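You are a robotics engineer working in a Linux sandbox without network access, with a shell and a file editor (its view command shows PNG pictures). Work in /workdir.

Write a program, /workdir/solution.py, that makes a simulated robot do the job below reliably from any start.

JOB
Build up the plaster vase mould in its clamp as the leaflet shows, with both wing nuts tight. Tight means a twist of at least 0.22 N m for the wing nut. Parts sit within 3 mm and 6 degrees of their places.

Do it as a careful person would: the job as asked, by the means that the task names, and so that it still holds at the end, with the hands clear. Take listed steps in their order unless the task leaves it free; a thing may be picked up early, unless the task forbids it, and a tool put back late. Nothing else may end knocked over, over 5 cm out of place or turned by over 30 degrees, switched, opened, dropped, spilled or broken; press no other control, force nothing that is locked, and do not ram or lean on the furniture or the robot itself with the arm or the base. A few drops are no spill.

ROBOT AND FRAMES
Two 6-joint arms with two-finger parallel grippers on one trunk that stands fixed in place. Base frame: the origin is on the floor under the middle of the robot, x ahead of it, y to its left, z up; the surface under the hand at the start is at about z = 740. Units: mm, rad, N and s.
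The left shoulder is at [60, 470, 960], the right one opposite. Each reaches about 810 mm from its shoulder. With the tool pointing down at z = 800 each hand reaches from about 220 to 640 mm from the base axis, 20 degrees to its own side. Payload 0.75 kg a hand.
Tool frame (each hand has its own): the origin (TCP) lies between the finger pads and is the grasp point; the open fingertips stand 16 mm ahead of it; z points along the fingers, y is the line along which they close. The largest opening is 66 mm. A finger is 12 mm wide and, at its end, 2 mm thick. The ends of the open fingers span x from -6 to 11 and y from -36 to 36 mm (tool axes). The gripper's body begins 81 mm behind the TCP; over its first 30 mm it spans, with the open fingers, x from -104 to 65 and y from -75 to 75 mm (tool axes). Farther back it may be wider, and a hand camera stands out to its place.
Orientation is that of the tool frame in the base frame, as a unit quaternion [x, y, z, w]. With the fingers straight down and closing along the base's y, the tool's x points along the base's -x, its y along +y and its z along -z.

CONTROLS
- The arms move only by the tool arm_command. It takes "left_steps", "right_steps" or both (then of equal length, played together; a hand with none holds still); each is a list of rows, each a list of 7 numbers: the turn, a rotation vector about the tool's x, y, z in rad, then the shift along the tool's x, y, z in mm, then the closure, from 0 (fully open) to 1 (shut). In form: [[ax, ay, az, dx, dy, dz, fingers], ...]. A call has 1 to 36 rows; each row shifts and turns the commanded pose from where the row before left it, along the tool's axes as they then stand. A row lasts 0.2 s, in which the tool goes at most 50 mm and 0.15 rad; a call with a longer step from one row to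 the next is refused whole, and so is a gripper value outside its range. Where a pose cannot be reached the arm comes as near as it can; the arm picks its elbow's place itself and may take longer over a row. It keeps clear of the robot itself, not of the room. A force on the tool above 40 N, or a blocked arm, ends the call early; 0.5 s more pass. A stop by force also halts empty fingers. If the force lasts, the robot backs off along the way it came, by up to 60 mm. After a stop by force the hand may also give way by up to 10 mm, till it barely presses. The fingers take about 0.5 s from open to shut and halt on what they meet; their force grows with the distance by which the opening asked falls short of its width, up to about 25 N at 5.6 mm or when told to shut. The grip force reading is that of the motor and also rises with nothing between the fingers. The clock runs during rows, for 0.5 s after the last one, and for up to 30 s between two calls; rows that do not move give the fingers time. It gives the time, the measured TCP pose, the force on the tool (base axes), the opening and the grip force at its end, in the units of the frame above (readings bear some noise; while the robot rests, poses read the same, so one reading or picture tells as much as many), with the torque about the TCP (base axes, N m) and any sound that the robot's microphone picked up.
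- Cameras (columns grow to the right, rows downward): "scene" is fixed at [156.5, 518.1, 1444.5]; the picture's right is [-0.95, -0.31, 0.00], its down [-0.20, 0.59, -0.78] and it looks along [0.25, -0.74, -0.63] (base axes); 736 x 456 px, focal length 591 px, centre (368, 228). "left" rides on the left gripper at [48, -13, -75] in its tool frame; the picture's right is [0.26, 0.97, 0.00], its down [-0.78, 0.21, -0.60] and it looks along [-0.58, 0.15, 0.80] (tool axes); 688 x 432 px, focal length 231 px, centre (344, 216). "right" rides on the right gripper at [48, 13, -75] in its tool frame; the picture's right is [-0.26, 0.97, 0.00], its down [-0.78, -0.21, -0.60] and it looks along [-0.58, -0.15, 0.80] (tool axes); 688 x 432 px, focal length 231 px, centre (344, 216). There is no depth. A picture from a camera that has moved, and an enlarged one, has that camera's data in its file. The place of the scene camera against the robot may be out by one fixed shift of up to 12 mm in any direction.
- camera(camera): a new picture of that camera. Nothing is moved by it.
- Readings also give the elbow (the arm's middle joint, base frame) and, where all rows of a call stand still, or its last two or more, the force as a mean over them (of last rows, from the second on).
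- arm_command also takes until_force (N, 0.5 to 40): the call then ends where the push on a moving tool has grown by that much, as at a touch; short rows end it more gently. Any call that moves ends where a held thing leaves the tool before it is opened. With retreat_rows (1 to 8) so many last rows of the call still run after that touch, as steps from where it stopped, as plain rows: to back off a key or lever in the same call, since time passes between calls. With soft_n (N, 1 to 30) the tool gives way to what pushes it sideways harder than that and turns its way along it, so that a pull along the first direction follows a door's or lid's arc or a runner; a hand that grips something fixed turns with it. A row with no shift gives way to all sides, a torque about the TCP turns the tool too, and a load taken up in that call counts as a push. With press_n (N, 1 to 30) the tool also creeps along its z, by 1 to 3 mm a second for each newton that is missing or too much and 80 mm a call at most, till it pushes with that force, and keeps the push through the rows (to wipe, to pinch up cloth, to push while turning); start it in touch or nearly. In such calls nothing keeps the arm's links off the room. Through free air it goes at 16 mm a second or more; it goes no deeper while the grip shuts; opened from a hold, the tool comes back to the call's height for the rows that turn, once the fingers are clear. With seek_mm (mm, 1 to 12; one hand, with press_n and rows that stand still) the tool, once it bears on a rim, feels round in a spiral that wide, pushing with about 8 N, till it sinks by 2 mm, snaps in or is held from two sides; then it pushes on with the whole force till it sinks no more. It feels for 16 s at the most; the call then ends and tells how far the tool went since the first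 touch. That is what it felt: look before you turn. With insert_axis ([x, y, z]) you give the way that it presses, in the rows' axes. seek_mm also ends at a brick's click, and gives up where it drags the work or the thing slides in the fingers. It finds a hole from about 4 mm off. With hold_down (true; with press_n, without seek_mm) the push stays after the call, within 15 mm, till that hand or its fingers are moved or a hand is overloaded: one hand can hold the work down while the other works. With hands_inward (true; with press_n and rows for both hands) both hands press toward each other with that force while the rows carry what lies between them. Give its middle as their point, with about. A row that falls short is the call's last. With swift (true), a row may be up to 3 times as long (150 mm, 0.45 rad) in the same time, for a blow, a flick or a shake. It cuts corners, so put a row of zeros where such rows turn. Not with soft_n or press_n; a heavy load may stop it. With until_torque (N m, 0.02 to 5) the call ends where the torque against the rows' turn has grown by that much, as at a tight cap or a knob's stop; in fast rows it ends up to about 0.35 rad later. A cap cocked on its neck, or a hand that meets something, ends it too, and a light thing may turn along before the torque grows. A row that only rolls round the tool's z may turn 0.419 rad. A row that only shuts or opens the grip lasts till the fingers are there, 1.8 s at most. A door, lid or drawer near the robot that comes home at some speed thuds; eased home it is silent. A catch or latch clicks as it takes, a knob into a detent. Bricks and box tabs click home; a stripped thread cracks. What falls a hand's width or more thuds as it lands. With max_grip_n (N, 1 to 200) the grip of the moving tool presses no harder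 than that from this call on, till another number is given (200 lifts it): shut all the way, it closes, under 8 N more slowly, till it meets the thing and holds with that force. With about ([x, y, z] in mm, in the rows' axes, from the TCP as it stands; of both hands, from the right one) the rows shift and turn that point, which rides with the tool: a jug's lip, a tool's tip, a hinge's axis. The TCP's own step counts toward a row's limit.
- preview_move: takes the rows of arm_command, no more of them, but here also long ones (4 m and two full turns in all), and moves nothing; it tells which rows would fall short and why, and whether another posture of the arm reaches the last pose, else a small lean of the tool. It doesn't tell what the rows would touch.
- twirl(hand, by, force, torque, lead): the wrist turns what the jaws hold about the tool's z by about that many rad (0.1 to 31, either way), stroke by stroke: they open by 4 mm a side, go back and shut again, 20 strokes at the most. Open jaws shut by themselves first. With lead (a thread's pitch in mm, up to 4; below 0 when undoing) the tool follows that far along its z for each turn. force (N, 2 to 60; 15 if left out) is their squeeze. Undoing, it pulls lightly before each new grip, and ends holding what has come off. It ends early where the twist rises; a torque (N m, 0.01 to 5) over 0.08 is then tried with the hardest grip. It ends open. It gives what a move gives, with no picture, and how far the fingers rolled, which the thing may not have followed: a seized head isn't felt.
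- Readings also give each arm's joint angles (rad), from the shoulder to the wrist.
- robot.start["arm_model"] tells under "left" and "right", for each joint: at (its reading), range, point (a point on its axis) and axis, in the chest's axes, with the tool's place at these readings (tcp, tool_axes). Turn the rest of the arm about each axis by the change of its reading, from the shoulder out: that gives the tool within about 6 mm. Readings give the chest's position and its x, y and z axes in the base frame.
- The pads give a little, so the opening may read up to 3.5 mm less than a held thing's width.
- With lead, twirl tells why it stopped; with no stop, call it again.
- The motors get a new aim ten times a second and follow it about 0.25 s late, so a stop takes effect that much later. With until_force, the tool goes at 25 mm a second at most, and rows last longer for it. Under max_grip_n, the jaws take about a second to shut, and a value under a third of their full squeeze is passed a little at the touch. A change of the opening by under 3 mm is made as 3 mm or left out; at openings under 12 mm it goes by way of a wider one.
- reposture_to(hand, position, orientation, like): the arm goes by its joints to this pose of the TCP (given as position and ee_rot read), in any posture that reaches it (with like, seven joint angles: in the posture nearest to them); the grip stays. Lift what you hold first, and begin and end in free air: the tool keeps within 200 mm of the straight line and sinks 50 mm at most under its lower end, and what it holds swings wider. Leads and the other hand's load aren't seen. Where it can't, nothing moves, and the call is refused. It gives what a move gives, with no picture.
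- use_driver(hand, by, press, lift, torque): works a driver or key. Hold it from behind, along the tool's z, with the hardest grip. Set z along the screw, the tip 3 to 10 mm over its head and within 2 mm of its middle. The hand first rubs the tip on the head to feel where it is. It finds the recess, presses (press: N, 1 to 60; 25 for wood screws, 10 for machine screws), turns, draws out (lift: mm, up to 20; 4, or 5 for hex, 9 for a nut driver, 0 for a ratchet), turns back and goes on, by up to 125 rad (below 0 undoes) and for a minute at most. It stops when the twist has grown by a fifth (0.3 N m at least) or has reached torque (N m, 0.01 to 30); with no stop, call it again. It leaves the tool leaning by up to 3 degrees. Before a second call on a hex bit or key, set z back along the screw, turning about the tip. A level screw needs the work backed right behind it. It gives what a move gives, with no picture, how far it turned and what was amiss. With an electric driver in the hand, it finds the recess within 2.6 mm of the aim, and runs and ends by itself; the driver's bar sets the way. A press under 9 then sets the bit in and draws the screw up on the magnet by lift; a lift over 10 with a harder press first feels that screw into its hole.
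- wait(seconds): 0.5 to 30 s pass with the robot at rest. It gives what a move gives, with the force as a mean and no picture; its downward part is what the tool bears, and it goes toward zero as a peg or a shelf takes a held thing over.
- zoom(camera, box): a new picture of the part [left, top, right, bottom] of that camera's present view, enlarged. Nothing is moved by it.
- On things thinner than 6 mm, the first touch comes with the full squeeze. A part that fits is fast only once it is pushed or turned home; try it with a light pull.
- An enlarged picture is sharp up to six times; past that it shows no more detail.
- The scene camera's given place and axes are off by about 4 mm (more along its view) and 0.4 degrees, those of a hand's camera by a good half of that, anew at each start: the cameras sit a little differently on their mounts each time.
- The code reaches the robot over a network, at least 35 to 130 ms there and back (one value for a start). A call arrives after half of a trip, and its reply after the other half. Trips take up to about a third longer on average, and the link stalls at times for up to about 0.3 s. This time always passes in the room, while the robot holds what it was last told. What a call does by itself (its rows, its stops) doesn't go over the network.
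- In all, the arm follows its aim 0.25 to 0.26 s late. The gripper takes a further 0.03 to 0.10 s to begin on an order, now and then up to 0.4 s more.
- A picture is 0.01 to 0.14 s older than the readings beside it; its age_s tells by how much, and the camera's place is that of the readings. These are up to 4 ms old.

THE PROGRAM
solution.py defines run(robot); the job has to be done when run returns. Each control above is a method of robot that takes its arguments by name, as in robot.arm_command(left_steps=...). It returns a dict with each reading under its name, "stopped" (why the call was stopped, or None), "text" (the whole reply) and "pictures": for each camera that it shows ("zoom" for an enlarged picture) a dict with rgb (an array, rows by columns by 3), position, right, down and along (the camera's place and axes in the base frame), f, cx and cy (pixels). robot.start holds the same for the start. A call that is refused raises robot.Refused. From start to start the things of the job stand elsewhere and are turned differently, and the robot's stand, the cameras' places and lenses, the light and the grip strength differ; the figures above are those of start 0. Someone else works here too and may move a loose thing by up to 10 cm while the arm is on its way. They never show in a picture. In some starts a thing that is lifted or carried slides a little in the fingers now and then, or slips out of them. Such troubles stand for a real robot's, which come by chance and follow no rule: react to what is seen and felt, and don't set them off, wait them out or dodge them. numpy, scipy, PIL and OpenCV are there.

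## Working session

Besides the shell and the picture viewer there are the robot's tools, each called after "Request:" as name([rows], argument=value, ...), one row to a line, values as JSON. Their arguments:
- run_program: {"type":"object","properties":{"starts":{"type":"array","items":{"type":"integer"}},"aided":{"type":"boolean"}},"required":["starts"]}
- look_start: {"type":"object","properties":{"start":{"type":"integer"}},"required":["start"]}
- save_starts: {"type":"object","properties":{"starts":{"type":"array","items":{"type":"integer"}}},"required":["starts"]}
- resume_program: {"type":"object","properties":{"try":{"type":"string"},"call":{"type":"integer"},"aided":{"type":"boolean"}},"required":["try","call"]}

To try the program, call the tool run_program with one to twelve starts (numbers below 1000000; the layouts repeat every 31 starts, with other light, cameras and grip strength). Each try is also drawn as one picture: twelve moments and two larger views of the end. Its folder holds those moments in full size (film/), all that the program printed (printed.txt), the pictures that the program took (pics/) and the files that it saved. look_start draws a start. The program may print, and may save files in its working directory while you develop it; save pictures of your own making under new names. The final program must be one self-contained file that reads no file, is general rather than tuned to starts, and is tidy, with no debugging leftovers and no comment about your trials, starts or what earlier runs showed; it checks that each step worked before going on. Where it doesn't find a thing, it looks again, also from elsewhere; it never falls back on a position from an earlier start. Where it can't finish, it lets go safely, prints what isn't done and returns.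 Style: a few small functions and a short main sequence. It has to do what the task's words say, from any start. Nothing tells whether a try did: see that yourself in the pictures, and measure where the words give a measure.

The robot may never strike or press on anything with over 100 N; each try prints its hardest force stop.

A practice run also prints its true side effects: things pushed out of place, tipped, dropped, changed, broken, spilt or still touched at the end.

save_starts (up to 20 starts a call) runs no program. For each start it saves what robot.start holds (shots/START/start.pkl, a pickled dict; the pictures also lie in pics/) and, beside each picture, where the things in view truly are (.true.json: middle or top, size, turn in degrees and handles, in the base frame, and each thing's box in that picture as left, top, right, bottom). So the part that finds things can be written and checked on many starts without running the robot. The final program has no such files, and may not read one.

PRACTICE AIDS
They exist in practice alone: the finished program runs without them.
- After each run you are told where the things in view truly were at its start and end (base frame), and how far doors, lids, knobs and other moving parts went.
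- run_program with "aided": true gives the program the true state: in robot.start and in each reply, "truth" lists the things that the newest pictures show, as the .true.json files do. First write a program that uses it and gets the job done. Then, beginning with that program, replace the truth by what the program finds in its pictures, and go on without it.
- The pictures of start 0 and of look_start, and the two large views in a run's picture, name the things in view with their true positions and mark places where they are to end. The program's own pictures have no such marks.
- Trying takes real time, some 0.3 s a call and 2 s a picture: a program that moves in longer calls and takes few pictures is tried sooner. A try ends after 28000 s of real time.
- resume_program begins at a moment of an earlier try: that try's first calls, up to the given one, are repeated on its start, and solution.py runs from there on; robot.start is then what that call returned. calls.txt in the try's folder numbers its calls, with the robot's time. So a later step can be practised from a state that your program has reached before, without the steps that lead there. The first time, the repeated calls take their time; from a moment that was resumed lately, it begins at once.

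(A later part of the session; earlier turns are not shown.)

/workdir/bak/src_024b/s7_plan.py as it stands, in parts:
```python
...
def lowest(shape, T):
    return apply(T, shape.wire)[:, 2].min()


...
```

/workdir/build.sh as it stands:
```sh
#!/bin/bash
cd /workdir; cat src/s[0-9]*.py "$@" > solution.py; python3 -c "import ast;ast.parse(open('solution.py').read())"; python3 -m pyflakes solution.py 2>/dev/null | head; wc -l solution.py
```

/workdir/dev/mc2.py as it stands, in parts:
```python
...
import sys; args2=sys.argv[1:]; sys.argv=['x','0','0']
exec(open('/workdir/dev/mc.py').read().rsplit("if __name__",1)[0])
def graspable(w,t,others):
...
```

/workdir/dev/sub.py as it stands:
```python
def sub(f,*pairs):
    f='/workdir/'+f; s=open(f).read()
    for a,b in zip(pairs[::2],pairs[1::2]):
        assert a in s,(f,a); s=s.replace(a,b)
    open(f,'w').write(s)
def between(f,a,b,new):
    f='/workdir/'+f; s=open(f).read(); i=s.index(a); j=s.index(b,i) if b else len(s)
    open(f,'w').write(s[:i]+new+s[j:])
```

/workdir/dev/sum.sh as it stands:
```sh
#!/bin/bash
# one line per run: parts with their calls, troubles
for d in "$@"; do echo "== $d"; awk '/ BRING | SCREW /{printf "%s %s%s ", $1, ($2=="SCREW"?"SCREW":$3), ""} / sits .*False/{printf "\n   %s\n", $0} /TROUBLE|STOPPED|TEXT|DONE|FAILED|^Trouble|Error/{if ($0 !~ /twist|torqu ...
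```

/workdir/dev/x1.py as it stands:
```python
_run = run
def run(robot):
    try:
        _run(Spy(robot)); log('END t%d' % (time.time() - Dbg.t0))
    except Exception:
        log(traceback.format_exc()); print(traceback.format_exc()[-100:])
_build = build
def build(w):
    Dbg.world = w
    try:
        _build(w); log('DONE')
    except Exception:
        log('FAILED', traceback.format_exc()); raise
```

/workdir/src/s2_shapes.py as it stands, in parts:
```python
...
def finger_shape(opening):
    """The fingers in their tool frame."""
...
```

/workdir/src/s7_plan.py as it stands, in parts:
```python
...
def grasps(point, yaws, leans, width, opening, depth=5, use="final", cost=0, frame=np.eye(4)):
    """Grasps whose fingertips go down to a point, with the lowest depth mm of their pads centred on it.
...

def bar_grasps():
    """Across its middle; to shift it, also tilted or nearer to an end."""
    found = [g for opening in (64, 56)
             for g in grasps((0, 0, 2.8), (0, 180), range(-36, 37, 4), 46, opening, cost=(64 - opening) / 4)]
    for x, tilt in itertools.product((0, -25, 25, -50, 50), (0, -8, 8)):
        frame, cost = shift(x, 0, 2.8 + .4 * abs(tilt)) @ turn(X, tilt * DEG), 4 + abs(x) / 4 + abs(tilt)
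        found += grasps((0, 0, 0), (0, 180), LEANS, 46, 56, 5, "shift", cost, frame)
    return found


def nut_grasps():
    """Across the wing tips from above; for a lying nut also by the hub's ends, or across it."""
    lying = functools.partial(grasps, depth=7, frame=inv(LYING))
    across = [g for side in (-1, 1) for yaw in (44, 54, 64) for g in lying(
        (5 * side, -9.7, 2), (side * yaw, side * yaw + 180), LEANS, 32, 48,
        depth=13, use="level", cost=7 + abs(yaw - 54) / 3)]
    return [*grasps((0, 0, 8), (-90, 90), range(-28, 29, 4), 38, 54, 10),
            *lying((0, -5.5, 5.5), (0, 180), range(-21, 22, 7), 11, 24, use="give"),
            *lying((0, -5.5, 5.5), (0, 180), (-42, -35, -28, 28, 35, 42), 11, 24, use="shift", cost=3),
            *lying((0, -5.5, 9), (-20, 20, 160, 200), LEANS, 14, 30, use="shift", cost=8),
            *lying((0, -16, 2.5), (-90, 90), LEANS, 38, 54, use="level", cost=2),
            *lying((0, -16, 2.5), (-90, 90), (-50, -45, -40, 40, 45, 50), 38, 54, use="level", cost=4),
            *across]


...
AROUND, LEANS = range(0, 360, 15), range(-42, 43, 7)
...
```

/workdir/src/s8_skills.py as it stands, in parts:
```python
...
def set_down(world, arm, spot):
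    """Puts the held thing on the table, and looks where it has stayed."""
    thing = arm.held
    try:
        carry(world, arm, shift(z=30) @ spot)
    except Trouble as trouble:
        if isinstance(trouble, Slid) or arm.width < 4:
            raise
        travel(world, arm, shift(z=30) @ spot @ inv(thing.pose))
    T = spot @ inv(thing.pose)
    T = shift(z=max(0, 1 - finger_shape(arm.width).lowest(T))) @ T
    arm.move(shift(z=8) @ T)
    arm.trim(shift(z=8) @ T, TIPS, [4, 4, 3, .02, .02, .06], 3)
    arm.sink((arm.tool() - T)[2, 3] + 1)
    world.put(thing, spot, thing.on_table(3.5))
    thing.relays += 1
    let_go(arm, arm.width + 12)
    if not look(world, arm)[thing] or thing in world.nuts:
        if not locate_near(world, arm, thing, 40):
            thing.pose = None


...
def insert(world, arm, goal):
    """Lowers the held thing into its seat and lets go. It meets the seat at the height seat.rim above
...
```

```bash
cd /workdir; cat /tmp/t3.txt; n=$(grep -n "STOPPED" runs/040_start30/log.txt | head -1 | cut -d: -f1); sed -n "$((n-22)),$((n+22))p" runs/040_start30/log.txt | cut -c1-190; grep -h "in hand vs plan" runs/040_*/log.txt
```

```text
32 |ba r11/11T r16/16 7
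44 |ba l16/16T l8/8 6
55 |ba l21/21T r12/12 14
58 |ba l14/14T l12/12 8
117 |ba l11/11T l16/16 10
149 |ba l16/16T l28/28 10
160 |ba r7/7T r12/12 9
186 |ba r16/16T r16/16 12
194 |ba l22/22T r20/20 15
201 |ba r28/28T l28/28 11
233 |ba l0/0T r12/12 10
249 |ba r8/8T r4/4 8
251 |ba r11/11T r12/12 16
101 RESULT ('band', 6, 'ok 22')
101 PICK right bar w46 lean 10 tw shift at [-61.4 195.9   0.    0.1   0.1  -0.3] t345
103   travel [-0.3  0.4  2.7  0.   0.1 -0.3]
104 look r ba100 cl82 dtool [-0.1  0.1  0.3 -0.2  0.2 -0. ] 
105   move  miss [-1.8 -0.9  0.1 -0.2  0.6  0.1] F [1.1 0.7 2.9]
106 look r ba88 dtool [ 0.1 -0.   0.2  0.1  0.   0. ] 
107   move  miss [ 0.5  0.9  0.4  0.2 -0.  -0. ] F [0.8 0.8 3. ]
107   trim True [ 0.5  0.9  0.4  0.2 -0.  -0. ]
108   move  miss [ 0.6  1.5  0.8  0.3 -0.3  0.1] F [-2.  -2.9  2.7]
109   grip 0 -> 46.0 32.8N [ 297.4 -145.4  761.1]
110   move  miss [ 0.1 -0.9  0.8  0.   0.1 -0.2] F [ 0.7  0.  -5.6]
111 look r ba95 dtool [ 0.  0. -0.  0. -0. -0.] dheld[ 0.   0.3  0.3 -0.5 -0.2 -0. ]
111   check_hold 0.9 [-59.9 196.5  29.2  -0.2  -0.1   0. ]
111   pick in hand vs plan [ 1.6 -0.4  1.1 -0.7 -0.5  0.1]
111 PUT_ASIDE  t369
111 SET_DOWN  t376
111 CARRY  t376
113 look r ba95 dtool [ 0.  0. -0.  0. -0. -0.] dheld[-0.  0. -0.  0. -0. -0.]
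113   check_hold 0.1 [-58.3 195.3  29.5   0.    0.2  -0. ]
114   move  miss [ 0.2 -1.4  0.1 -0.1 -0.1  0.1] F [1.  1.4 2. ]
114   trim True [ 0.2 -1.4  0.1 -0.1 -0.1  0.1]
117   sink 8.9 [-59.  197.5   0.7   0.8   0.3  -0.3] F [-1.1 -1.5 15.9]
118 STOPPED arm_command stopped in row 1 (right hand): the force on the tool passed its limit at 40 N (the readings are from after the stop); the commanded pose is now the measured one
118   grip 58 -> 52.5 0.1N [ 294.8 -143.6  761.6]
119   move  miss [-1.1 -1.2 -4.4 -0.9 -0.6  0.2] F [-0.4  1.6 -3.9]
120 look r ba88 cl100 dtool [-0.4 -0.2 -0.3 -0.  -0.   0. ] 
120 RESULT ('bar', 12, 'ok 46')
120 PICK right band w13 lean 4 tw shift at [-197.1   27.9    0.1    0.2   -0.1 -120.6] t400
122   travel [ 1.3 -1.3 -0.5 -0.9 -0.4  0.1]
123 look r ba96 wi93 fo86 wi91 cl99 dtool [-0.1  0.7  0.4 -0.  -0.   0.1] 
124   move  miss [ 1.6 -0.8  1.2  0.1 -0.4 -0.1] F [-2.8 -1.5  2.9]
125 look r ba85 wi92 fo79 wi94 cl98 dtool [-0.1 -0.   0.  -0.   0.1 -0. ] 
126   move  miss [ 1.2 -0.2  0.7  0.1 -0.3 -0.2] F [-3.9 -2.   1.8]
126   trim True [ 1.2 -0.2  0.7  0.1 -0.3 -0.2]
127   move  miss [-0.1 -0.5 -0.1  0.1 -0.1 -0. ] F [-6.7 -2.9  2.5]
128   grip 0 -> 12.8 33.1N [ 494.8 -225.7  762. ]
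129   move  miss [-1.5 -0.9  1.4 -0.3  0.1  0.4] F [ 0.5  0.8 -5.4]
130 look r ba91 wi94 fo80 wi94 cl100 dtool [ 0.2 -0.1 -0.2  0.   0.1 -0.1] dheld[-0.2 -0.3  0.6 -0.6  0.3  0. ]
130   check_hold 1.3 [-195.8   25.4   28.9    0.3    0.  -121. ]
130   pick in hand vs plan [ 0.  -0.7  0.3 -0.4  0.3  0. ]
130 PUT_ASIDE  t424
130 SET_DOWN  t434
130 CARRY  t434
132 look r ba92 fo74 cl97 mo98 dtool [-0.2  0.2  0.3 -0.2 -0.  -0. ] dheld[-0.  -0.  -0.1  0.1 -0.  -0. ]
132   check_hold 0.2 [-196.3   57.5  109.4    0.5   -0.7 -150. ]
 34   pick in hand vs plan [ 0.9 -0.2  1.4  0.4 -0.3  0.2]
 50   pick in hand vs plan [ 1.9 -0.  -5.6 -0.4  0.1  0.1]
 70   pick in hand vs plan [-0.1  0.5 -0.5 -0.2  0.6 -0.9]
 86   pick in hand vs plan [ 0.6  0.1  1.7 -0.1 -0.3  0.1]
104   pick in hand vs plan [ 0.6 -0.2  1.   0.1 -0.3 -0.1]
123   pick in hand vs plan [-1.6 -0.   0.7 -3.1 -0.  -0.2]
144   pick in hand vs plan [-1.2 -1.4  0.9 -0.7  0.9 -1.2]
161   pick in hand vs plan [ 0.1 -0.7  1.1  0.9  0.3  0.4]
181   pick in hand vs plan [-0.1  0.3  1.   0.2  0.6 -0.3]
200   pick in hand vs plan [ 0.6 -0.   2.3 -3.5  0.1 -0.1]
 31   pick in hand vs plan [ 0.1 -0.2 -0.1 -0.2 -0.1  0.1]
 55   pick in hand vs plan [ 0.4  1.5  1.7 -0.1 -0.  -0.3]
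 71   pick in hand vs plan [ 1.3  0.8  0.7  0.4 -0.5  0.8]
 90   pick in hand vs plan [-1.3  0.1  0.8  0.7  0.8 -0.3]
111   pick in hand vs plan [ 1.6 -0.4  1.1 -0.7 -0.5  0.1]
130   pick in hand vs plan [ 0.  -0.7  0.3 -0.4  0.3  0. ]
180   pick in hand vs plan [ 0.  -0.1  0.4  0.3 -0.1  0.2]
198   pick in hand vs plan [-1.1 -0.2  1.5  0.8 -0.2 -0.4]
```

```bash
cd /workdir; export OMP_NUM_THREADS=1 OPENBLAS_NUM_THREADS=1; n=$(grep -n "STOPPED" runs/040_start30/log.txt | sed -n 2p | cut -d: -f1); sed -n "$((n-10)),$((n+8))p" runs/040_start30/log.txt | cut -c1-190; cp src/s7_plan.py /tmp/s7.bak; python3 - <<'EOF'
import sys; sys.path.insert(0,'/workdir/dev')
from sub import *
between('src/s7_plan.py','def bar_grasps():','def nut_grasps():','''def bar_grasps():
    """Across its middle; to shift it, also nearer to an end."""
    found = []
    for opening in (64, 56):
        found += grasps((0, 0, 2.8), (0, 180), range(-36, 37, 4), 46, opening, cost=(64 - opening) / 4)
    for x in (-25, 25, -50, 50):
        found += grasps((x, 0, 2.8), (0, 180), LEANS, 46, 56, use="shift", cost=4 + abs(x) / 4)
    return found


''')
sub('src/s8_skills.py','1 - finger_shape(arm.width).lowest(T)','1 - finger_shape(arm.width + 12).lowest(T)')
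EOF
timeout 400 python3 dev/mc2.py 300 bar
```

```text
139 RESULT ('band', 5, 'ok 13')
139 PICK right bar w46 lean 35 tw shift at [-59.2 197.2   0.1   0.1   0.1  -0.4] t468
141   travel [-4.2  0.4 -1.8 -0.3  1.2  0. ]
142 look r ba100 wi98 ba87 fo91 dtool [-0.2 -0.   0.7  0.1 -0.1 -0.1] 
143   move  miss [-1.2 -0.1 -0.8 -0.2  0.7  0.1] F [0.8 0.3 2. ]
144 look r ba94 wi93 ba85 fo97 dtool [-0.2 -0.5 -0.2 -0.1  0.1  0.1] 
145   move  miss [-0.6  0.7 -0.3 -0.1  0.2  0.2] F [0.3 1.9 2.7]
145   trim True [-0.6  0.7 -0.3 -0.1  0.2  0.2]
146   move  miss [-0.6 -0.3 -1.  -0.1 -0.   0.2] F [0.3 1.5 2.1]
147   grip 0 -> 45.1 32.7N [ 292.5 -185.   764. ]
148 STOPPED arm_command stopped in row 7 (right hand): the held thing left the tool; the commanded pose is now the measured one
149   grip 66 -> 66.0 0.1N [ 291.7 -186.3  794.5]
150   move  miss [ 3.2  0.1 -0.2  0.3 -0.7 -0.3] F [ 0.5 -0.4 -4.2]
150 TROUBLE the right arm was stopped: stopped in row 7 (right hand): the held thing left the tool; the commanded pose is now the measured one
150 PUT_ASIDE  t499
150 RESULT ('bar', 24, 'the right arm was stopped: sto')
150 SURVEY  t499
152   travel [ 1.  -1.2  1.8 -0.  -0.5  0.1]
153 look r ba100 cl96 wi94 fo84 co100 mo!50 dtool [-0.2 -0.5 -0.3  0.2 -0.1 -0. ] 
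   bar 32 039_start26 314 [443. -29.] [-209.  -94.] -92 HARD
   bar 44 035_start78 309 [438.  69.] [-205.   81.] 93 HARD
   bar 117 034_start40 284 [437.  16.] [-208.    9.] -91 HARD
   bar 186 034_start32 311 [489. -82.] [-98. -34.] 89 HARD
   bar 194 039_start28 261 [439. -33.] [-97.  19.] -92 HARD
   bar 249 035_start80 269 [ 437. -129.] [-206.  107.] 91 HARD
bar 300 6 84
```

```bash
cd /workdir; export OMP_NUM_THREADS=1 OPENBLAS_NUM_THREADS=1; cp /tmp/s7.bak src/s7_plan.py; awk 'length>120' src/*.py; cp -r src bak/src_041; ./build.sh dev/harness.py dev/x1.py
```

```text
2123 solution.py
```

Request:
run_program(starts=[54,56,61,93,94,96,97,98,100,101,102,103])

```text
start 54: the program ran to its end; ended at 1734 s after 685 calls; force stops 0; side effects: none; picture: runs/041_start54/film.png
truly, at the start (base frame, mm): plaster foot piece middle [490.0, -311.0, 754.0], turned -85.0 degrees; plaster mould half middle [527.0, 97.0, 780.0], turned -128.0 degrees; plaster mould half middle [537.0, -152.0, 780.0], turned -111.0 degrees; mould band middle [309.0, -308.0, 748.0], turned 118.0 degrees; plaster pouring collar middle [317.0, 94.0, 754.0], turned 137.0 degrees; clamp bar middle [252.0, -102.0, 747.0], turned -86.0 degrees; wing nut middle [324.0, -71.0, 748.0], turned 34.0 degrees; wing nut middle [351.0, -192.0, 748.0], turned -42.0 degrees; firing rod middle [355.0, 211.0, 763.0], turned 0.0 degrees; drilled post middle [495.0, 250.0, 838.0], turned -90.0 degrees; firing rod middle [355.0, 251.0, 763.0], turned 0.0 degrees; rod rest middle [400.0, 250.0, 753.0], turned -90.0 degrees; firing rod middle [355.0, 291.0, 763.0], turned 0.0 degrees; square foot middle [420.0, 410.0, 759.0], turned -90.0 degrees
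truly, at the end (base frame, mm): plaster foot piece middle [440.0, -129.0, 772.0], turned 90.0 degrees; plaster mould half middle [422.0, -130.0, 816.0], turned 89.0 degrees; plaster mould half middle [459.0, -129.0, 816.0], turned -90.0 degrees; mould band middle [441.0, -130.0, 829.0], turned -90.0 degrees; plaster pouring collar middle [440.0, -131.0, 863.0], turned 112.0 degrees; clamp bar middle [439.0, -129.0, 885.0], turned 90.0 degrees; wing nut middle [440.0, -48.0, 903.0], turned 139.0 degrees; wing nut middle [440.0, -212.0, 903.0], turned 140.0 degrees; firing rod middle [355.0, 291.0, 763.0], turned 0.0 degrees; firing rod middle [355.0, 251.0, 763.0], turned 0.0 degrees; square foot middle [420.0, 410.0, 759.0], turned -90.0 degrees; drilled post middle [495.0, 250.0, 838.0], turned -90.0 degrees; rod rest middle [400.0, 250.0, 753.0], turned -90.0 degrees
The mould is built up in its clamp and both wing nuts are tight.

start 56: the program ran to its end; ended at 2285 s after 930 calls; force stops 0; side effects: none; picture: runs/041_start56/film.png
truly, at the start (base frame, mm): plaster foot piece middle [473.0, -352.0, 754.0], turned 11.0 degrees; plaster mould half middle [506.0, 75.0, 780.0], turned -52.0 degrees; plaster mould half middle [395.0, 24.0, 780.0], turned 126.0 degrees; mould band middle [302.0, -322.0, 748.0], turned -48.0 degrees; plaster pouring collar middle [353.0, 127.0, 754.0], turned -41.0 degrees; clamp bar middle [256.0, -15.0, 747.0], turned -98.0 degrees; wing nut middle [535.0, -123.0, 748.0], turned -80.0 degrees; wing nut middle [520.0, -191.0, 748.0], turned -72.0 degrees; firing rod middle [355.0, 210.0, 763.0], turned 0.0 degrees; firing rod middle [355.0, 250.0, 763.0], turned 0.0 degrees; drilled post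 middle [495.0, 250.0, 838.0], turned -90.0 degrees; firing rod middle [355.0, 290.0, 763.0], turned 0.0 degrees; rod rest middle [400.0, 250.0, 753.0], turned -90.0 degrees
truly, at the end (base frame, mm): plaster foot piece middle [440.0, -130.0, 772.0], turned 90.0 degrees; plaster mould half middle [459.0, -130.0, 816.0], turned -90.0 degrees; plaster mould half middle [422.0, -130.0, 816.0], turned 90.0 degrees; mould band middle [441.0, -130.0, 829.0], turned 90.0 degrees; plaster pouring collar middle [440.0, -131.0, 863.0], turned -106.0 degrees; clamp bar middle [440.0, -129.0, 885.0], turned -89.0 degrees; wing nut middle [440.0, -48.0, 903.0], turned -174.0 degrees; wing nut middle [440.0, -212.0, 903.0], turned 178.0 degrees; firing rod middle [355.0, 290.0, 763.0], turned 0.0 degrees; firing rod middle [355.0, 250.0, 763.0], turned 0.0 degrees; square foot middle [420.0, 410.0, 759.0], turned -90.0 degrees; firing rod middle [355.0, 210.0, 763.0], turned 0.0 degrees; drilled post middle [495.0, 250.0, 838.0], turned -90.0 degrees; rod rest middle [400.0, 250.0, 753.0], turned -90.0 degrees; bead board middle [400.0, 580.0, 746.0], turned -90.0 degrees
The mould is built up in its clamp and both wing nuts are tight.

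start 61: the program ran to its end; ended at 2003 s after 763 calls; force stops 0; side effects: none; picture: runs/041_start61/film.png
truly, at the start (base frame, mm): plaster foot piece middle [607.0, -265.0, 754.0], turned -91.0 degrees; plaster mould half middle [588.0, 123.0, 780.0], turned 17.0 degrees; plaster mould half middle [474.0, 140.0, 780.0], turned 119.0 degrees; mould band middle [494.0, -282.0, 748.0], turned -12.0 degrees; plaster pouring collar middle [317.0, 143.0, 754.0], turned 17.0 degrees; clamp bar middle [321.0, -99.0, 747.0], turned -96.0 degrees; wing nut middle [604.0, -140.0, 748.0], turned 93.0 degrees; wing nut middle [388.0, -180.0, 748.0], turned -68.0 degrees; firing rod middle [405.0, 261.0, 763.0], turned 0.0 degrees; firing rod middle [405.0, 301.0, 763.0], turned 0.0 degrees; drilled post middle [545.0, 300.0, 838.0], turned -90.0 degrees; firing rod middle [405.0, 341.0, 763.0], turned 0.0 degrees; rod rest middle [450.0, 300.0, 753.0], turned -90.0 degrees
truly, at the end (base frame, mm): plaster foot piece middle [489.0, -79.0, 772.0], turned -90.0 degrees; plaster mould half middle [507.0, -79.0, 816.0], turned -90.0 degrees; plaster mould half middle [470.0, -79.0, 816.0], turned 90.0 degrees; mould band middle [489.0, -79.0, 829.0], turned -90.0 degrees; plaster pouring collar middle [490.0, -80.0, 863.0], turned -33.0 degrees; clamp bar middle [491.0, -80.0, 885.0], turned 90.0 degrees; wing nut middle [490.0, 2.0, 903.0], turned 40.0 degrees; wing nut middle [490.0, -162.0, 903.0], turned 50.0 degrees; firing rod middle [405.0, 341.0, 763.0], turned 0.0 degrees; square foot middle [470.0, 460.0, 759.0], turned -90.0 degrees; drilled post middle [545.0, 300.0, 838.0], turned -90.0 degrees; rod rest middle [450.0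, 300.0, 753.0], turned -90.0 degrees
truly, parts that move: brown post carton back top flap turns from 90 (shut) to 0 (open) degrees: 0 at the start, 0 to 0 on the way, 0 at the end
The mould is built up in its clamp and both wing nuts are tight.

start 93: the program ran to its end; ended at 1895 s after 744 calls; force stops 0; side effects: none; picture: runs/041_start93/film.png
truly, at the start (base frame, mm): plaster foot piece middle [536.0, -339.0, 754.0], turned -92.0 degrees; plaster mould half middle [523.0, 110.0, 780.0], turned -50.0 degrees; plaster mould half middle [486.0, 21.0, 780.0], turned 177.0 degrees; mould band middle [322.0, -350.0, 748.0], turned 98.0 degrees; plaster pouring collar middle [341.0, 78.0, 754.0], turned 76.0 degrees; clamp bar middle [258.0, -137.0, 747.0], turned -95.0 degrees; wing nut middle [332.0, 0.0, 748.0], turned 118.0 degrees; wing nut middle [550.0, -73.0, 748.0], turned -128.0 degrees; firing rod middle [355.0, 210.0, 763.0], turned 0.0 degrees; drilled post middle [495.0, 250.0, 838.0], turned -90.0 degrees; firing rod middle [355.0, 250.0, 763.0], turned 0.0 degrees; rod rest middle [400.0, 250.0, 753.0], turned -90.0 degrees; firing rod middle [355.0, 290.0, 763.0], turned 0.0 degrees; square foot middle [420.0, 410.0, 759.0], turned -90.0 degrees
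truly, at the end (base frame, mm): plaster foot piece middle [439.0, -129.0, 772.0], turned 90.0 degrees; plaster mould half middle [459.0, -129.0, 816.0], turned -90.0 degrees; plaster mould half middle [422.0, -129.0, 816.0], turned 90.0 degrees; mould band middle [440.0, -129.0, 829.0], turned -90.0 degrees; plaster pouring collar middle [440.0, -130.0, 863.0], turned 142.0 degrees; clamp bar middle [441.0, -130.0, 885.0], turned -90.0 degrees; wing nut middle [440.0, -48.0, 903.0], turned 131.0 degrees; wing nut middle [440.0, -212.0, 903.0], turned -158.0 degrees; square foot middle [420.0, 410.0, 759.0], turned -90.0 degrees; drilled post middle [495.0, 250.0, 838.0], turned -90.0 degrees; rod rest middle [400.0, 250.0, 753.0], turned -90.0 degrees; bead board middle [400.0, 580.0, 746.0], turned -90.0 degrees
The mould is built up in its clamp and both wing nuts are tight.

start 94: the program ran to its end; ended at 2052 s after 788 calls; force stops 0; side effects: none; picture: runs/041_start94/film.png
truly, at the start (base frame, mm): plaster foot piece middle [546.0, -284.0, 754.0], turned 92.0 degrees; plaster mould half middle [568.0, 117.0, 780.0], turned 34.0 degrees; plaster mould half middle [447.0, 111.0, 780.0], turned 126.0 degrees; mould band middle [353.0, -256.0, 748.0], turned -116.0 degrees; plaster pouring collar middle [328.0, 111.0, 754.0], turned -86.0 degrees; clamp bar middle [330.0, -45.0, 747.0], turned -84.0 degrees; wing nut middle [577.0, -83.0, 748.0], turned -152.0 degrees; wing nut middle [328.0, 177.0, 748.0], turned -124.0 degrees; firing rod middle [405.0, 260.0, 763.0], turned 0.0 degrees; firing rod middle [405.0, 300.0, 763.0], turned 0.0 degrees; drilled post middle [545.0, 300.0, 838.0], turned -90.0 degrees; firing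 rod middle [405.0, 340.0, 763.0], turned 0.0 degrees; rod rest middle [450.0, 300.0, 753.0], turned -90.0 degrees
truly, at the end (base frame, mm): plaster foot piece middle [489.0, -80.0, 772.0], turned 90.0 degrees; plaster mould half middle [508.0, -79.0, 816.0], turned -90.0 degrees; plaster mould half middle [471.0, -79.0, 816.0], turned 90.0 degrees; mould band middle [490.0, -79.0, 829.0], turned 90.0 degrees; plaster pouring collar middle [490.0, -79.0, 863.0], turned -146.0 degrees; clamp bar middle [491.0, -79.0, 885.0], turned 90.0 degrees; wing nut middle [490.0, -162.0, 903.0], turned 67.0 degrees; wing nut middle [490.0, 2.0, 903.0], turned 38.0 degrees; firing rod middle [405.0, 300.0, 763.0], turned 0.0 degrees; square foot middle [470.0, 460.0, 759.0], turned -90.0 degrees; drilled post middle [545.0, 300.0, 838.0], turned -90.0 degrees; rod rest middle [450.0, 300.0, 753.0], turned -90.0 degrees
The mould is built up in its clamp and both wing nuts are tight.

start 96: the program ran to its end; ended at 2043 s after 799 calls; force stops 0; side effects: none; picture: runs/041_start96/film.png
truly, at the start (base frame, mm): plaster foot piece middle [553.0, -277.0, 754.0], turned -102.0 degrees; plaster mould half middle [548.0, 121.0, 780.0], turned -98.0 degrees; plaster mould half middle [465.0, 127.0, 780.0], turned 103.0 degrees; mould band middle [340.0, -315.0, 748.0], turned 19.0 degrees; plaster pouring collar middle [303.0, 187.0, 754.0], turned 4.0 degrees; clamp bar middle [317.0, -76.0, 747.0], turned -87.0 degrees; wing nut middle [311.0, 128.0, 748.0], turned 9.0 degrees; wing nut middle [383.0, 6.0, 748.0], turned 59.0 degrees; firing rod middle [405.0, 261.0, 763.0], turned 0.0 degrees; firing rod middle [405.0, 301.0, 763.0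], turned 0.0 degrees; drilled post middle [545.0, 300.0, 838.0], turned -90.0 degrees; firing rod middle [405.0, 341.0, 763.0], turned 0.0 degrees; rod rest middle [450.0, 300.0, 753.0], turned -90.0 degrees; mould leaflet middle [722.0, -130.0, 873.0], turned -90.0 degrees; square foot middle [470.0, 460.0, 759.0], turned -90.0 degrees
truly, at the end (base frame, mm): plaster foot piece middle [490.0, -79.0, 772.0], turned -90.0 degrees; plaster mould half middle [508.0, -80.0, 816.0], turned -90.0 degrees; plaster mould half middle [471.0, -79.0, 816.0], turned 90.0 degrees; mould band middle [490.0, -80.0, 829.0], turned 90.0 degrees; plaster pouring collar middle [490.0, -81.0, 863.0], turned 168.0 degrees; clamp bar middle [489.0, -79.0, 885.0], turned 90.0 degrees; wing nut middle [490.0, 2.0, 903.0], turned 27.0 degrees; wing nut middle [490.0, -162.0, 903.0], turned 111.0 degrees; firing rod middle [405.0, 341.0, 763.0], turned 0.0 degrees; firing rod middle [405.0, 301.0, 763.0], turned 0.0 degrees; firing rod middle [405.0, 261.0, 763.0], turned 0.0 degrees; square foot middle [470.0, 460.0, 759.0], turned -90.0 degrees; drilled post middle [545.0, 300.0, 838.0], turned -90.0 degrees; rod rest middle [450.0, 300.0, 753.0], turned -90.0 degrees
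The mould is built up in its clamp and both wing nuts are tight.

start 97: the program ran to its end; ended at 1032 s after 357 calls; force stops 0; side effects: none; picture: runs/041_start97/film.png
truly, at the start (base frame, mm): plaster foot piece middle [476.0, -231.0, 754.0], turned -108.0 degrees; plaster mould half middle [472.0, 143.0, 780.0], turned 57.0 degrees; plaster mould half middle [374.0, 211.0, 780.0], turned 93.0 degrees; mould band middle [312.0, -244.0, 748.0], turned -96.0 degrees; plaster pouring collar middle [555.0, 241.0, 754.0], turned 178.0 degrees; clamp bar middle [253.0, 58.0, 747.0], turned -85.0 degrees; wing nut middle [387.0, 119.0, 748.0], turned -155.0 degrees; wing nut middle [300.0, -102.0, 748.0], turned 115.0 degrees; firing rod middle [355.0, 311.0, 763.0], turned 0.0 degrees; drilled post middle [495.0, 350.0, 838.0], turned -90.0 degrees; firing rod middle [355.0, 351.0, 763.0], turned 0.0 degrees; firing rod middle [355.0, 391.0, 763.0], turned 0.0 degrees; rod rest middle [400.0, 350.0, 753.0], turned -90.0 degrees; mould leaflet middle [661.0, -86.0, 873.0], turned -88.0 degrees
truly, at the end (base frame, mm): plaster foot piece middle [439.0, -31.0, 772.0], turned -90.0 degrees; plaster mould half middle [457.0, -31.0, 816.0], turned -89.0 degrees; plaster mould half middle [322.0, -44.0, 768.0], turned 108.0 degrees; mould band middle [312.0, -244.0, 748.0], turned -96.0 degrees; plaster pouring collar middle [555.0, 241.0, 754.0], turned 178.0 degrees; clamp bar middle [253.0, 58.0, 747.0], turned -86.0 degrees; wing nut middle [387.0, 119.0, 748.0], turned -155.0 degrees; wing nut middle [298.0, -101.0, 748.0], turned 122.0 degrees; firing rod middle [355.0, 391.0, 763.0], turned 0.0 degrees; firing rod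 middle [355.0, 351.0, 763.0], turned 0.0 degrees; firing rod middle [355.0, 311.0, 763.0], turned 0.0 degrees; drilled post middle [495.0, 350.0, 838.0], turned -90.0 degrees; rod rest middle [400.0, 350.0, 753.0], turned -90.0 degrees; square foot middle [420.0, 510.0, 759.0], turned -90.0 degrees
Not finished: the mould half is not where it was. Not in place: bar, band, collar, wing nut, wing nut. The wing nuts are not both tight.

start 98: the program ran to its end; ended at 1926 s after 749 calls; force stops 0; side effects: none; picture: runs/041_start98/film.png
truly, at the start (base frame, mm): plaster foot piece middle [518.0, -220.0, 754.0], turned -3.0 degrees; plaster mould half middle [534.0, 228.0, 780.0], turned 15.0 degrees; plaster mould half middle [355.0, 188.0, 780.0], turned 144.0 degrees; mould band middle [302.0, -197.0, 748.0], turned -19.0 degrees; plaster pouring collar middle [551.0, 124.0, 754.0], turned 136.0 degrees; clamp bar middle [295.0, 17.0, 747.0], turned 86.0 degrees; wing nut middle [271.0, 228.0, 748.0], turned 117.0 degrees; wing nut middle [546.0, 16.0, 748.0], turned -123.0 degrees; drilled post middle [495.0, 350.0, 838.0], turned -90.0 degrees; firing rod middle [355.0, 310.0, 763.0], turned 0.0 degrees; firing rod middle [355.0, 350.0, 763.0], turned 0.0 degrees; rod rest middle [400.0, 350.0, 753.0], turned -90.0 degrees; firing rod middle [355.0, 390.0, 763.0], turned 0.0 degrees; square foot middle [420.0, 510.0, 759.0], turned -90.0 degrees; mould leaflet middle [713.0, -83.0, 873.0], turned -89.0 degrees; carton leaflet middle [711.0, 360.0, 873.0], turned 90.0 degrees
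truly, at the end (base frame, mm): plaster foot piece middle [440.0, -30.0, 772.0], turned 89.0 degrees; plaster mould half middle [458.0, -31.0, 816.0], turned -90.0 degrees; plaster mould half middle [421.0, -30.0, 816.0], turned 90.0 degrees; mould band middle [439.0, -30.0, 829.0], turned 90.0 degrees; plaster pouring collar middle [441.0, -30.0, 863.0], turned -88.0 degrees; clamp bar middle [440.0, -29.0, 885.0], turned 89.0 degrees; wing nut middle [440.0, 52.0, 903.0], turned -7.0 degrees; wing nut middle [440.0, -112.0, 903.0], turned 37.0 degrees; firing rod middle [355.0, 390.0, 763.0], turned 0.0 degrees; firing rod middle [355.0, 350.0, 763.0], turned 0.0 degrees; firing rod middle [355.0, 310.0, 763.0], turned 0.0 degrees; drilled post middle [495.0, 350.0, 838.0], turned -90.0 degrees; rod rest middle [400.0, 350.0, 753.0], turned -90.0 degrees
truly, parts that move: brown post carton front top flap turns from 90 (shut) to 0 (open) degrees: 0 at the start, 0 to 0 on the way, 0 at the end; brown post carton left top flap turns from 90 (shut) to 0 (open) degrees: 0 at the start, 0 to 0 on the way, 0 at the end
The mould is built up in its clamp and both wing nuts are tight.

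start 100: the program ran to its end; ended at 2075 s after 782 calls; force stops 0; side effects: none; picture: runs/041_start100/film.png
truly, at the start (base frame, mm): plaster foot piece middle [580.0, -94.0, 754.0], turned 96.0 degrees; plaster mould half middle [538.0, 261.0, 780.0], turned 175.0 degrees; plaster mould half middle [340.0, 312.0, 780.0], turned -46.0 degrees; mould band middle [419.0, -123.0, 748.0], turned 99.0 degrees; plaster pouring collar middle [397.0, 55.0, 754.0], turned 67.0 degrees; clamp bar middle [311.0, 100.0, 747.0], turned -91.0 degrees; wing nut middle [429.0, 250.0, 748.0], turned -31.0 degrees; wing nut middle [386.0, 199.0, 748.0], turned -12.0 degrees; firing rod middle [405.0, 411.0, 763.0], turned 0.0 degrees; drilled post middle [545.0, 450.0, 838.0], turned -90.0 degrees; firing rod middle [405.0, 451.0, 763.0], turned 0.0 degrees; firing rod middle [405.0, 491.0, 763.0], turned 0.0 degrees; rod rest middle [450.0, 450.0, 753.0], turned -90.0 degrees
truly, at the end (base frame, mm): plaster foot piece middle [489.0, 70.0, 772.0], turned 90.0 degrees; plaster mould half middle [507.0, 70.0, 816.0], turned -90.0 degrees; plaster mould half middle [471.0, 70.0, 816.0], turned 90.0 degrees; mould band middle [490.0, 70.0, 829.0], turned 90.0 degrees; plaster pouring collar middle [489.0, 69.0, 863.0], turned 20.0 degrees; clamp bar middle [491.0, 71.0, 885.0], turned -90.0 degrees; wing nut middle [490.0, 152.0, 903.0], turned -159.0 degrees; wing nut middle [490.0, -12.0, 903.0], turned 147.0 degrees; firing rod middle [405.0, 411.0, 763.0], turned 0.0 degrees; drilled post middle [545.0, 450.0, 838.0], turned -90.0 degrees; rod rest middle [450.0, 450.0, 753.0], turned -90.0 degrees
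truly, parts that move: brown post carton front top flap turns from 90 (shut) to 0 (open) degrees: 0 at the start, 0 to 0 on the way, 0 at the end
The mould is built up in its clamp and both wing nuts are tight.

start 101: the program ran to its end; ended at 932 s after 351 calls; force stops 0; side effects: none; picture: runs/041_start101/film.png
truly, at the start (base frame, mm): plaster foot piece middle [517.0, -268.0, 754.0], turned -8.0 degrees; plaster mould half middle [591.0, 110.0, 780.0], turned 144.0 degrees; plaster mould half middle [383.0, 50.0, 780.0], turned 86.0 degrees; mould band middle [335.0, -303.0, 748.0], turned 89.0 degrees; plaster pouring collar middle [380.0, -126.0, 754.0], turned 122.0 degrees; clamp bar middle [304.0, -109.0, 747.0], turned -90.0 degrees; wing nut middle [594.0, -169.0, 748.0], turned -162.0 degrees; wing nut middle [429.0, -304.0, 748.0], turned -93.0 degrees; firing rod middle [405.0, 260.0, 763.0], turned 0.0 degrees; firing rod middle [405.0, 300.0, 763.0], turned 0.0 degrees; drilled post middle [545.0, 300.0, 838.0], turned -90.0 degrees
truly, at the end (base frame, mm): plaster foot piece middle [489.0, -79.0, 772.0], turned 90.0 degrees; plaster mould half middle [507.0, -80.0, 816.0], turned -90.0 degrees; plaster mould half middle [367.0, -83.0, 766.0], turned 92.0 degrees; mould band middle [335.0, -303.0, 748.0], turned 89.0 degrees; plaster pouring collar middle [379.0, -184.0, 754.0], turned 139.0 degrees; clamp bar middle [302.0, -109.0, 747.0], turned -90.0 degrees; wing nut middle [340.0, -204.0, 748.0], turned -102.0 degrees; wing nut middle [429.0, -304.0, 748.0], turned -93.0 degrees; firing rod middle [405.0, 340.0, 763.0], turned 0.0 degrees; firing rod middle [405.0, 300.0, 763.0], turned 0.0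 degrees; firing rod middle [405.0, 260.0, 763.0], turned 0.0 degrees; square foot middle [470.0, 460.0, 759.0], turned -90.0 degrees; drilled post middle [545.0, 300.0, 838.0], turned -90.0 degrees; rod rest middle [450.0, 300.0, 753.0], turned -90.0 degrees
truly, parts that move: brown post carton front top flap turns from 90 (shut) to 0 (open) degrees: 0 at the start, 0 to 0 on the way, 0 at the end
Not finished: the fingers missed the mould half. Not in place: bar, band, collar, wing nut, wing nut. The wing nuts are not both tight.

start 102: the program ran to its end; ended at 1814 s after 718 calls; force stops 0; side effects: none; picture: runs/041_start102/film.png
truly, at the start (base frame, mm): plaster foot piece middle [509.0, -202.0, 754.0], turned 83.0 degrees; plaster mould half middle [515.0, 197.0, 780.0], turned -39.0 degrees; plaster mould half middle [524.0, 287.0, 780.0], turned 3.0 degrees; mould band middle [301.0, -195.0, 748.0], turned 69.0 degrees; plaster pouring collar middle [360.0, 208.0, 754.0], turned -23.0 degrees; clamp bar middle [266.0, 0.0, 747.0], turned -92.0 degrees; wing nut middle [331.0, 129.0, 748.0], turned 4.0 degrees; wing nut middle [335.0, 282.0, 748.0], turned 126.0 degrees; drilled post middle [495.0, 400.0, 838.0], turned -90.0 degrees; firing rod middle [355.0, 360.0, 763.0], turned 0.0 degrees; firing rod middle [355.0, 400.0, 763.0], turned 0.0 degrees; rod rest middle [400.0, 400.0, 753.0], turned -90.0 degrees; firing rod middle [355.0, 440.0, 763.0], turned 0.0 degrees; square foot middle [420.0, 560.0, 759.0], turned -90.0 degrees; carton leaflet middle [711.0, 410.0, 873.0], turned 90.0 degrees
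truly, at the end (base frame, mm): plaster foot piece middle [441.0, 20.0, 772.0], turned 90.0 degrees; plaster mould half middle [423.0, 20.0, 816.0], turned 91.0 degrees; plaster mould half middle [459.0, 20.0, 816.0], turned -90.0 degrees; mould band middle [441.0, 19.0, 829.0], turned 90.0 degrees; plaster pouring collar middle [440.0, 19.0, 863.0], turned -95.0 degrees; clamp bar middle [440.0, 20.0, 885.0], turned -91.0 degrees; wing nut middle [440.0, -62.0, 903.0], turned 130.0 degrees; wing nut middle [440.0, 102.0, 903.0], turned -21.0 degrees; firing rod middle [355.0, 400.0, 763.0], turned 0.0 degrees; firing rod middle [355.0, 440.0, 763.0], turned 0.0 degrees; firing rod middle [355.0, 360.0, 763.0], turned 0.0 degrees; drilled post middle [495.0, 400.0, 838.0], turned -90.0 degrees; rod rest middle [400.0, 400.0, 753.0], turned -90.0 degrees; square foot middle [420.0, 560.0, 759.0], turned -90.0 degrees
The mould is built up in its clamp and both wing nuts are tight.

start 103: the program ran to its end; ended at 2054 s after 854 calls; force stops 0; side effects: none; picture: runs/041_start103/film.png
truly, at the start (base frame, mm): plaster foot piece middle [567.0, -197.0, 754.0], turned -106.0 degrees; plaster mould half middle [566.0, 163.0, 780.0], turned 149.0 degrees; plaster mould half middle [451.0, 273.0, 780.0], turned 124.0 degrees; mould band middle [396.0, -195.0, 748.0], turned 100.0 degrees; plaster pouring collar middle [318.0, 186.0, 754.0], turned -75.0 degrees; clamp bar middle [330.0, 6.0, 747.0], turned -105.0 degrees; wing nut middle [367.0, 273.0, 748.0], turned 74.0 degrees; wing nut middle [417.0, 126.0, 748.0], turned 51.0 degrees; firing rod middle [405.0, 360.0, 763.0], turned 0.0 degrees; drilled post middle [545.0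, 400.0, 838.0], turned -90.0 degrees; firing rod middle [405.0, 400.0, 763.0], turned 0.0 degrees; firing rod middle [405.0, 440.0, 763.0], turned 0.0 degrees; rod rest middle [450.0, 400.0, 753.0], turned -90.0 degrees; square foot middle [470.0, 560.0, 759.0], turned -90.0 degrees; mould leaflet middle [743.0, -39.0, 873.0], turned -93.0 degrees
truly, at the end (base frame, mm): plaster foot piece middle [490.0, 21.0, 772.0], turned -90.0 degrees; plaster mould half middle [509.0, 21.0, 816.0], turned -90.0 degrees; plaster mould half middle [472.0, 21.0, 816.0], turned 90.0 degrees; mould band middle [491.0, 20.0, 829.0], turned -90.0 degrees; plaster pouring collar middle [491.0, 20.0, 863.0], turned -161.0 degrees; clamp bar middle [491.0, 19.0, 885.0], turned -90.0 degrees; wing nut middle [490.0, 102.0, 903.0], turned 20.0 degrees; wing nut middle [490.0, -62.0, 903.0], turned 127.0 degrees; firing rod middle [405.0, 400.0, 763.0], turned 0.0 degrees; firing rod middle [405.0, 360.0, 763.0], turned 0.0 degrees; firing rod middle [405.0, 440.0, 763.0], turned 0.0 degrees; drilled post middle [545.0, 400.0, 838.0], turned -90.0 degrees; rod rest middle [450.0, 400.0, 753.0], turned -90.0 degrees; square foot middle [470.0, 560.0, 759.0], turned -90.0 degrees
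truly, parts that move: slab roller bed slides from 0 (shut) to 480 (open) mm: 0 at the start, 0 to 0 on the way, 0 at the end
The mould is built up in its clamp and both wing nuts are tight.
```

```bash
cd /workdir; for s in 97 101; do n=$(grep -n "STOPPED\|TROUBLE\|TEXT" runs/041_start$s/log.txt | head -20); echo "== $s"; echo "$n" | cut -c1-170; done; dev/sum.sh 041_start56 041_start103 041_start96 041_start94 041_start100| grep -v "torque"
```

```text
== 97
287:232 TROUBLE the mould half is not where it was
310:246 TROUBLE the mould half is not where it was
339:267 TROUBLE the mould half is not where it was
362:281 TROUBLE the mould half is not where it was
383:294 TROUBLE the mould half is not where it was
418:321 TROUBLE the fingers missed the mould half
447:341 TROUBLE the mould half is not where it was
== 101
300:252 TROUBLE the mould half is not where it was
323:266 TROUBLE the mould half is not where it was
344:278 TROUBLE the mould half is not where it was
365:291 TROUBLE the mould half is not where it was
388:305 TROUBLE the mould half is not where it was
409:318 TROUBLE the mould half is not where it was
430:331 TROUBLE the mould half is not where it was
== 041_start56
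22 wing 45 wing 69 foot 109 mould 178 mould 
   218 STOPPED arm_command stopped in row 5 (right hand): the held thing left the tool; the commanded pose is now the measured one
   220 TROUBLE the right arm was stopped: stopped in row 5 (right hand): the held thing left the tool; the commanded pose is now the 
298 mould 309 band 
   338 TROUBLE the band has slid in the fingers
356 collar 391 bar 
   401 STOPPED arm_command stopped in row 6 (right hand): the held thing left the tool; the commanded pose is now the measured one
   403 TROUBLE the right arm was stopped: stopped in row 6 (right hand): the held thing left the tool; the commanded pose is now the 
   430 TEXT right hand out of reach, approached as far as the arm can: row 3 (row 3: the arm would meet the robot's body; short by 3.
485 wing 573 SCREW 680 wing 724 SCREW 
   892 TROUBLE the wing nut is not where it was
909 wing 911 SCREW 
   928 DONE

== 041_start103
21 foot 76 mould 
   183   sits mould half False [2.4 0.2 0.1 1.2]
220 mould 260 mould 262 band 297 collar 354 bar 413 wing 
   441 TROUBLE the wing nut has slid in the fingers
481 SCREW 
   619 STOPPED arm_command stopped in row 3 (right hand): the held thing left the tool; the commanded pose is now the measured one
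622 wing 686 SCREW 
   817 STOPPED arm_command stopped in row 3 (left hand): the held thing left the tool; the commanded pose is now the measured one
832 wing 834 SCREW 
   852 DONE

== 041_start96
21 foot 
    26 TROUBLE the foot piece is not where it was
80 mould 149 mould 
   185 TROUBLE the mould half has slid in the fingers
259 mould 273 band 301 collar 334 bar 367 wing 408 SCREW 520 wing 571 SCREW 
   642 TROUBLE the fingers did not get between the wings
   705 TROUBLE the wing nut is not where it was
   719 TROUBLE the wing nut is not where it was
783 wing 785 SCREW 
   797 DONE

== 041_start94
22 wing 43 foot 92 mould 
   105 TROUBLE the fingers missed the mould half
179 mould 275 mould 288 band 319 collar 358 bar 387 wing 429 SCREW 530 wing 632 SCREW 772 wing 774 SCREW 
   786 DONE

== 041_start100
21 foot 
    21 TROUBLE found no way to move the foot piece
42 bar 139 mould 200 mould 245 mould 
   253   sits mould half False [3.  0.  0.  1.5]
   264 TROUBLE the fingers missed the mould half
267 band 
   304 TROUBLE the band has slid in the fingers
322 collar 365 bar 393 wing 455 SCREW 566 wing 623 SCREW 750 wing 752 SCREW 
   777 STOPPED arm_command stopped in row 3 (right hand): the held thing left the tool; the commanded pose is now the measured one
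   780 DONE
```

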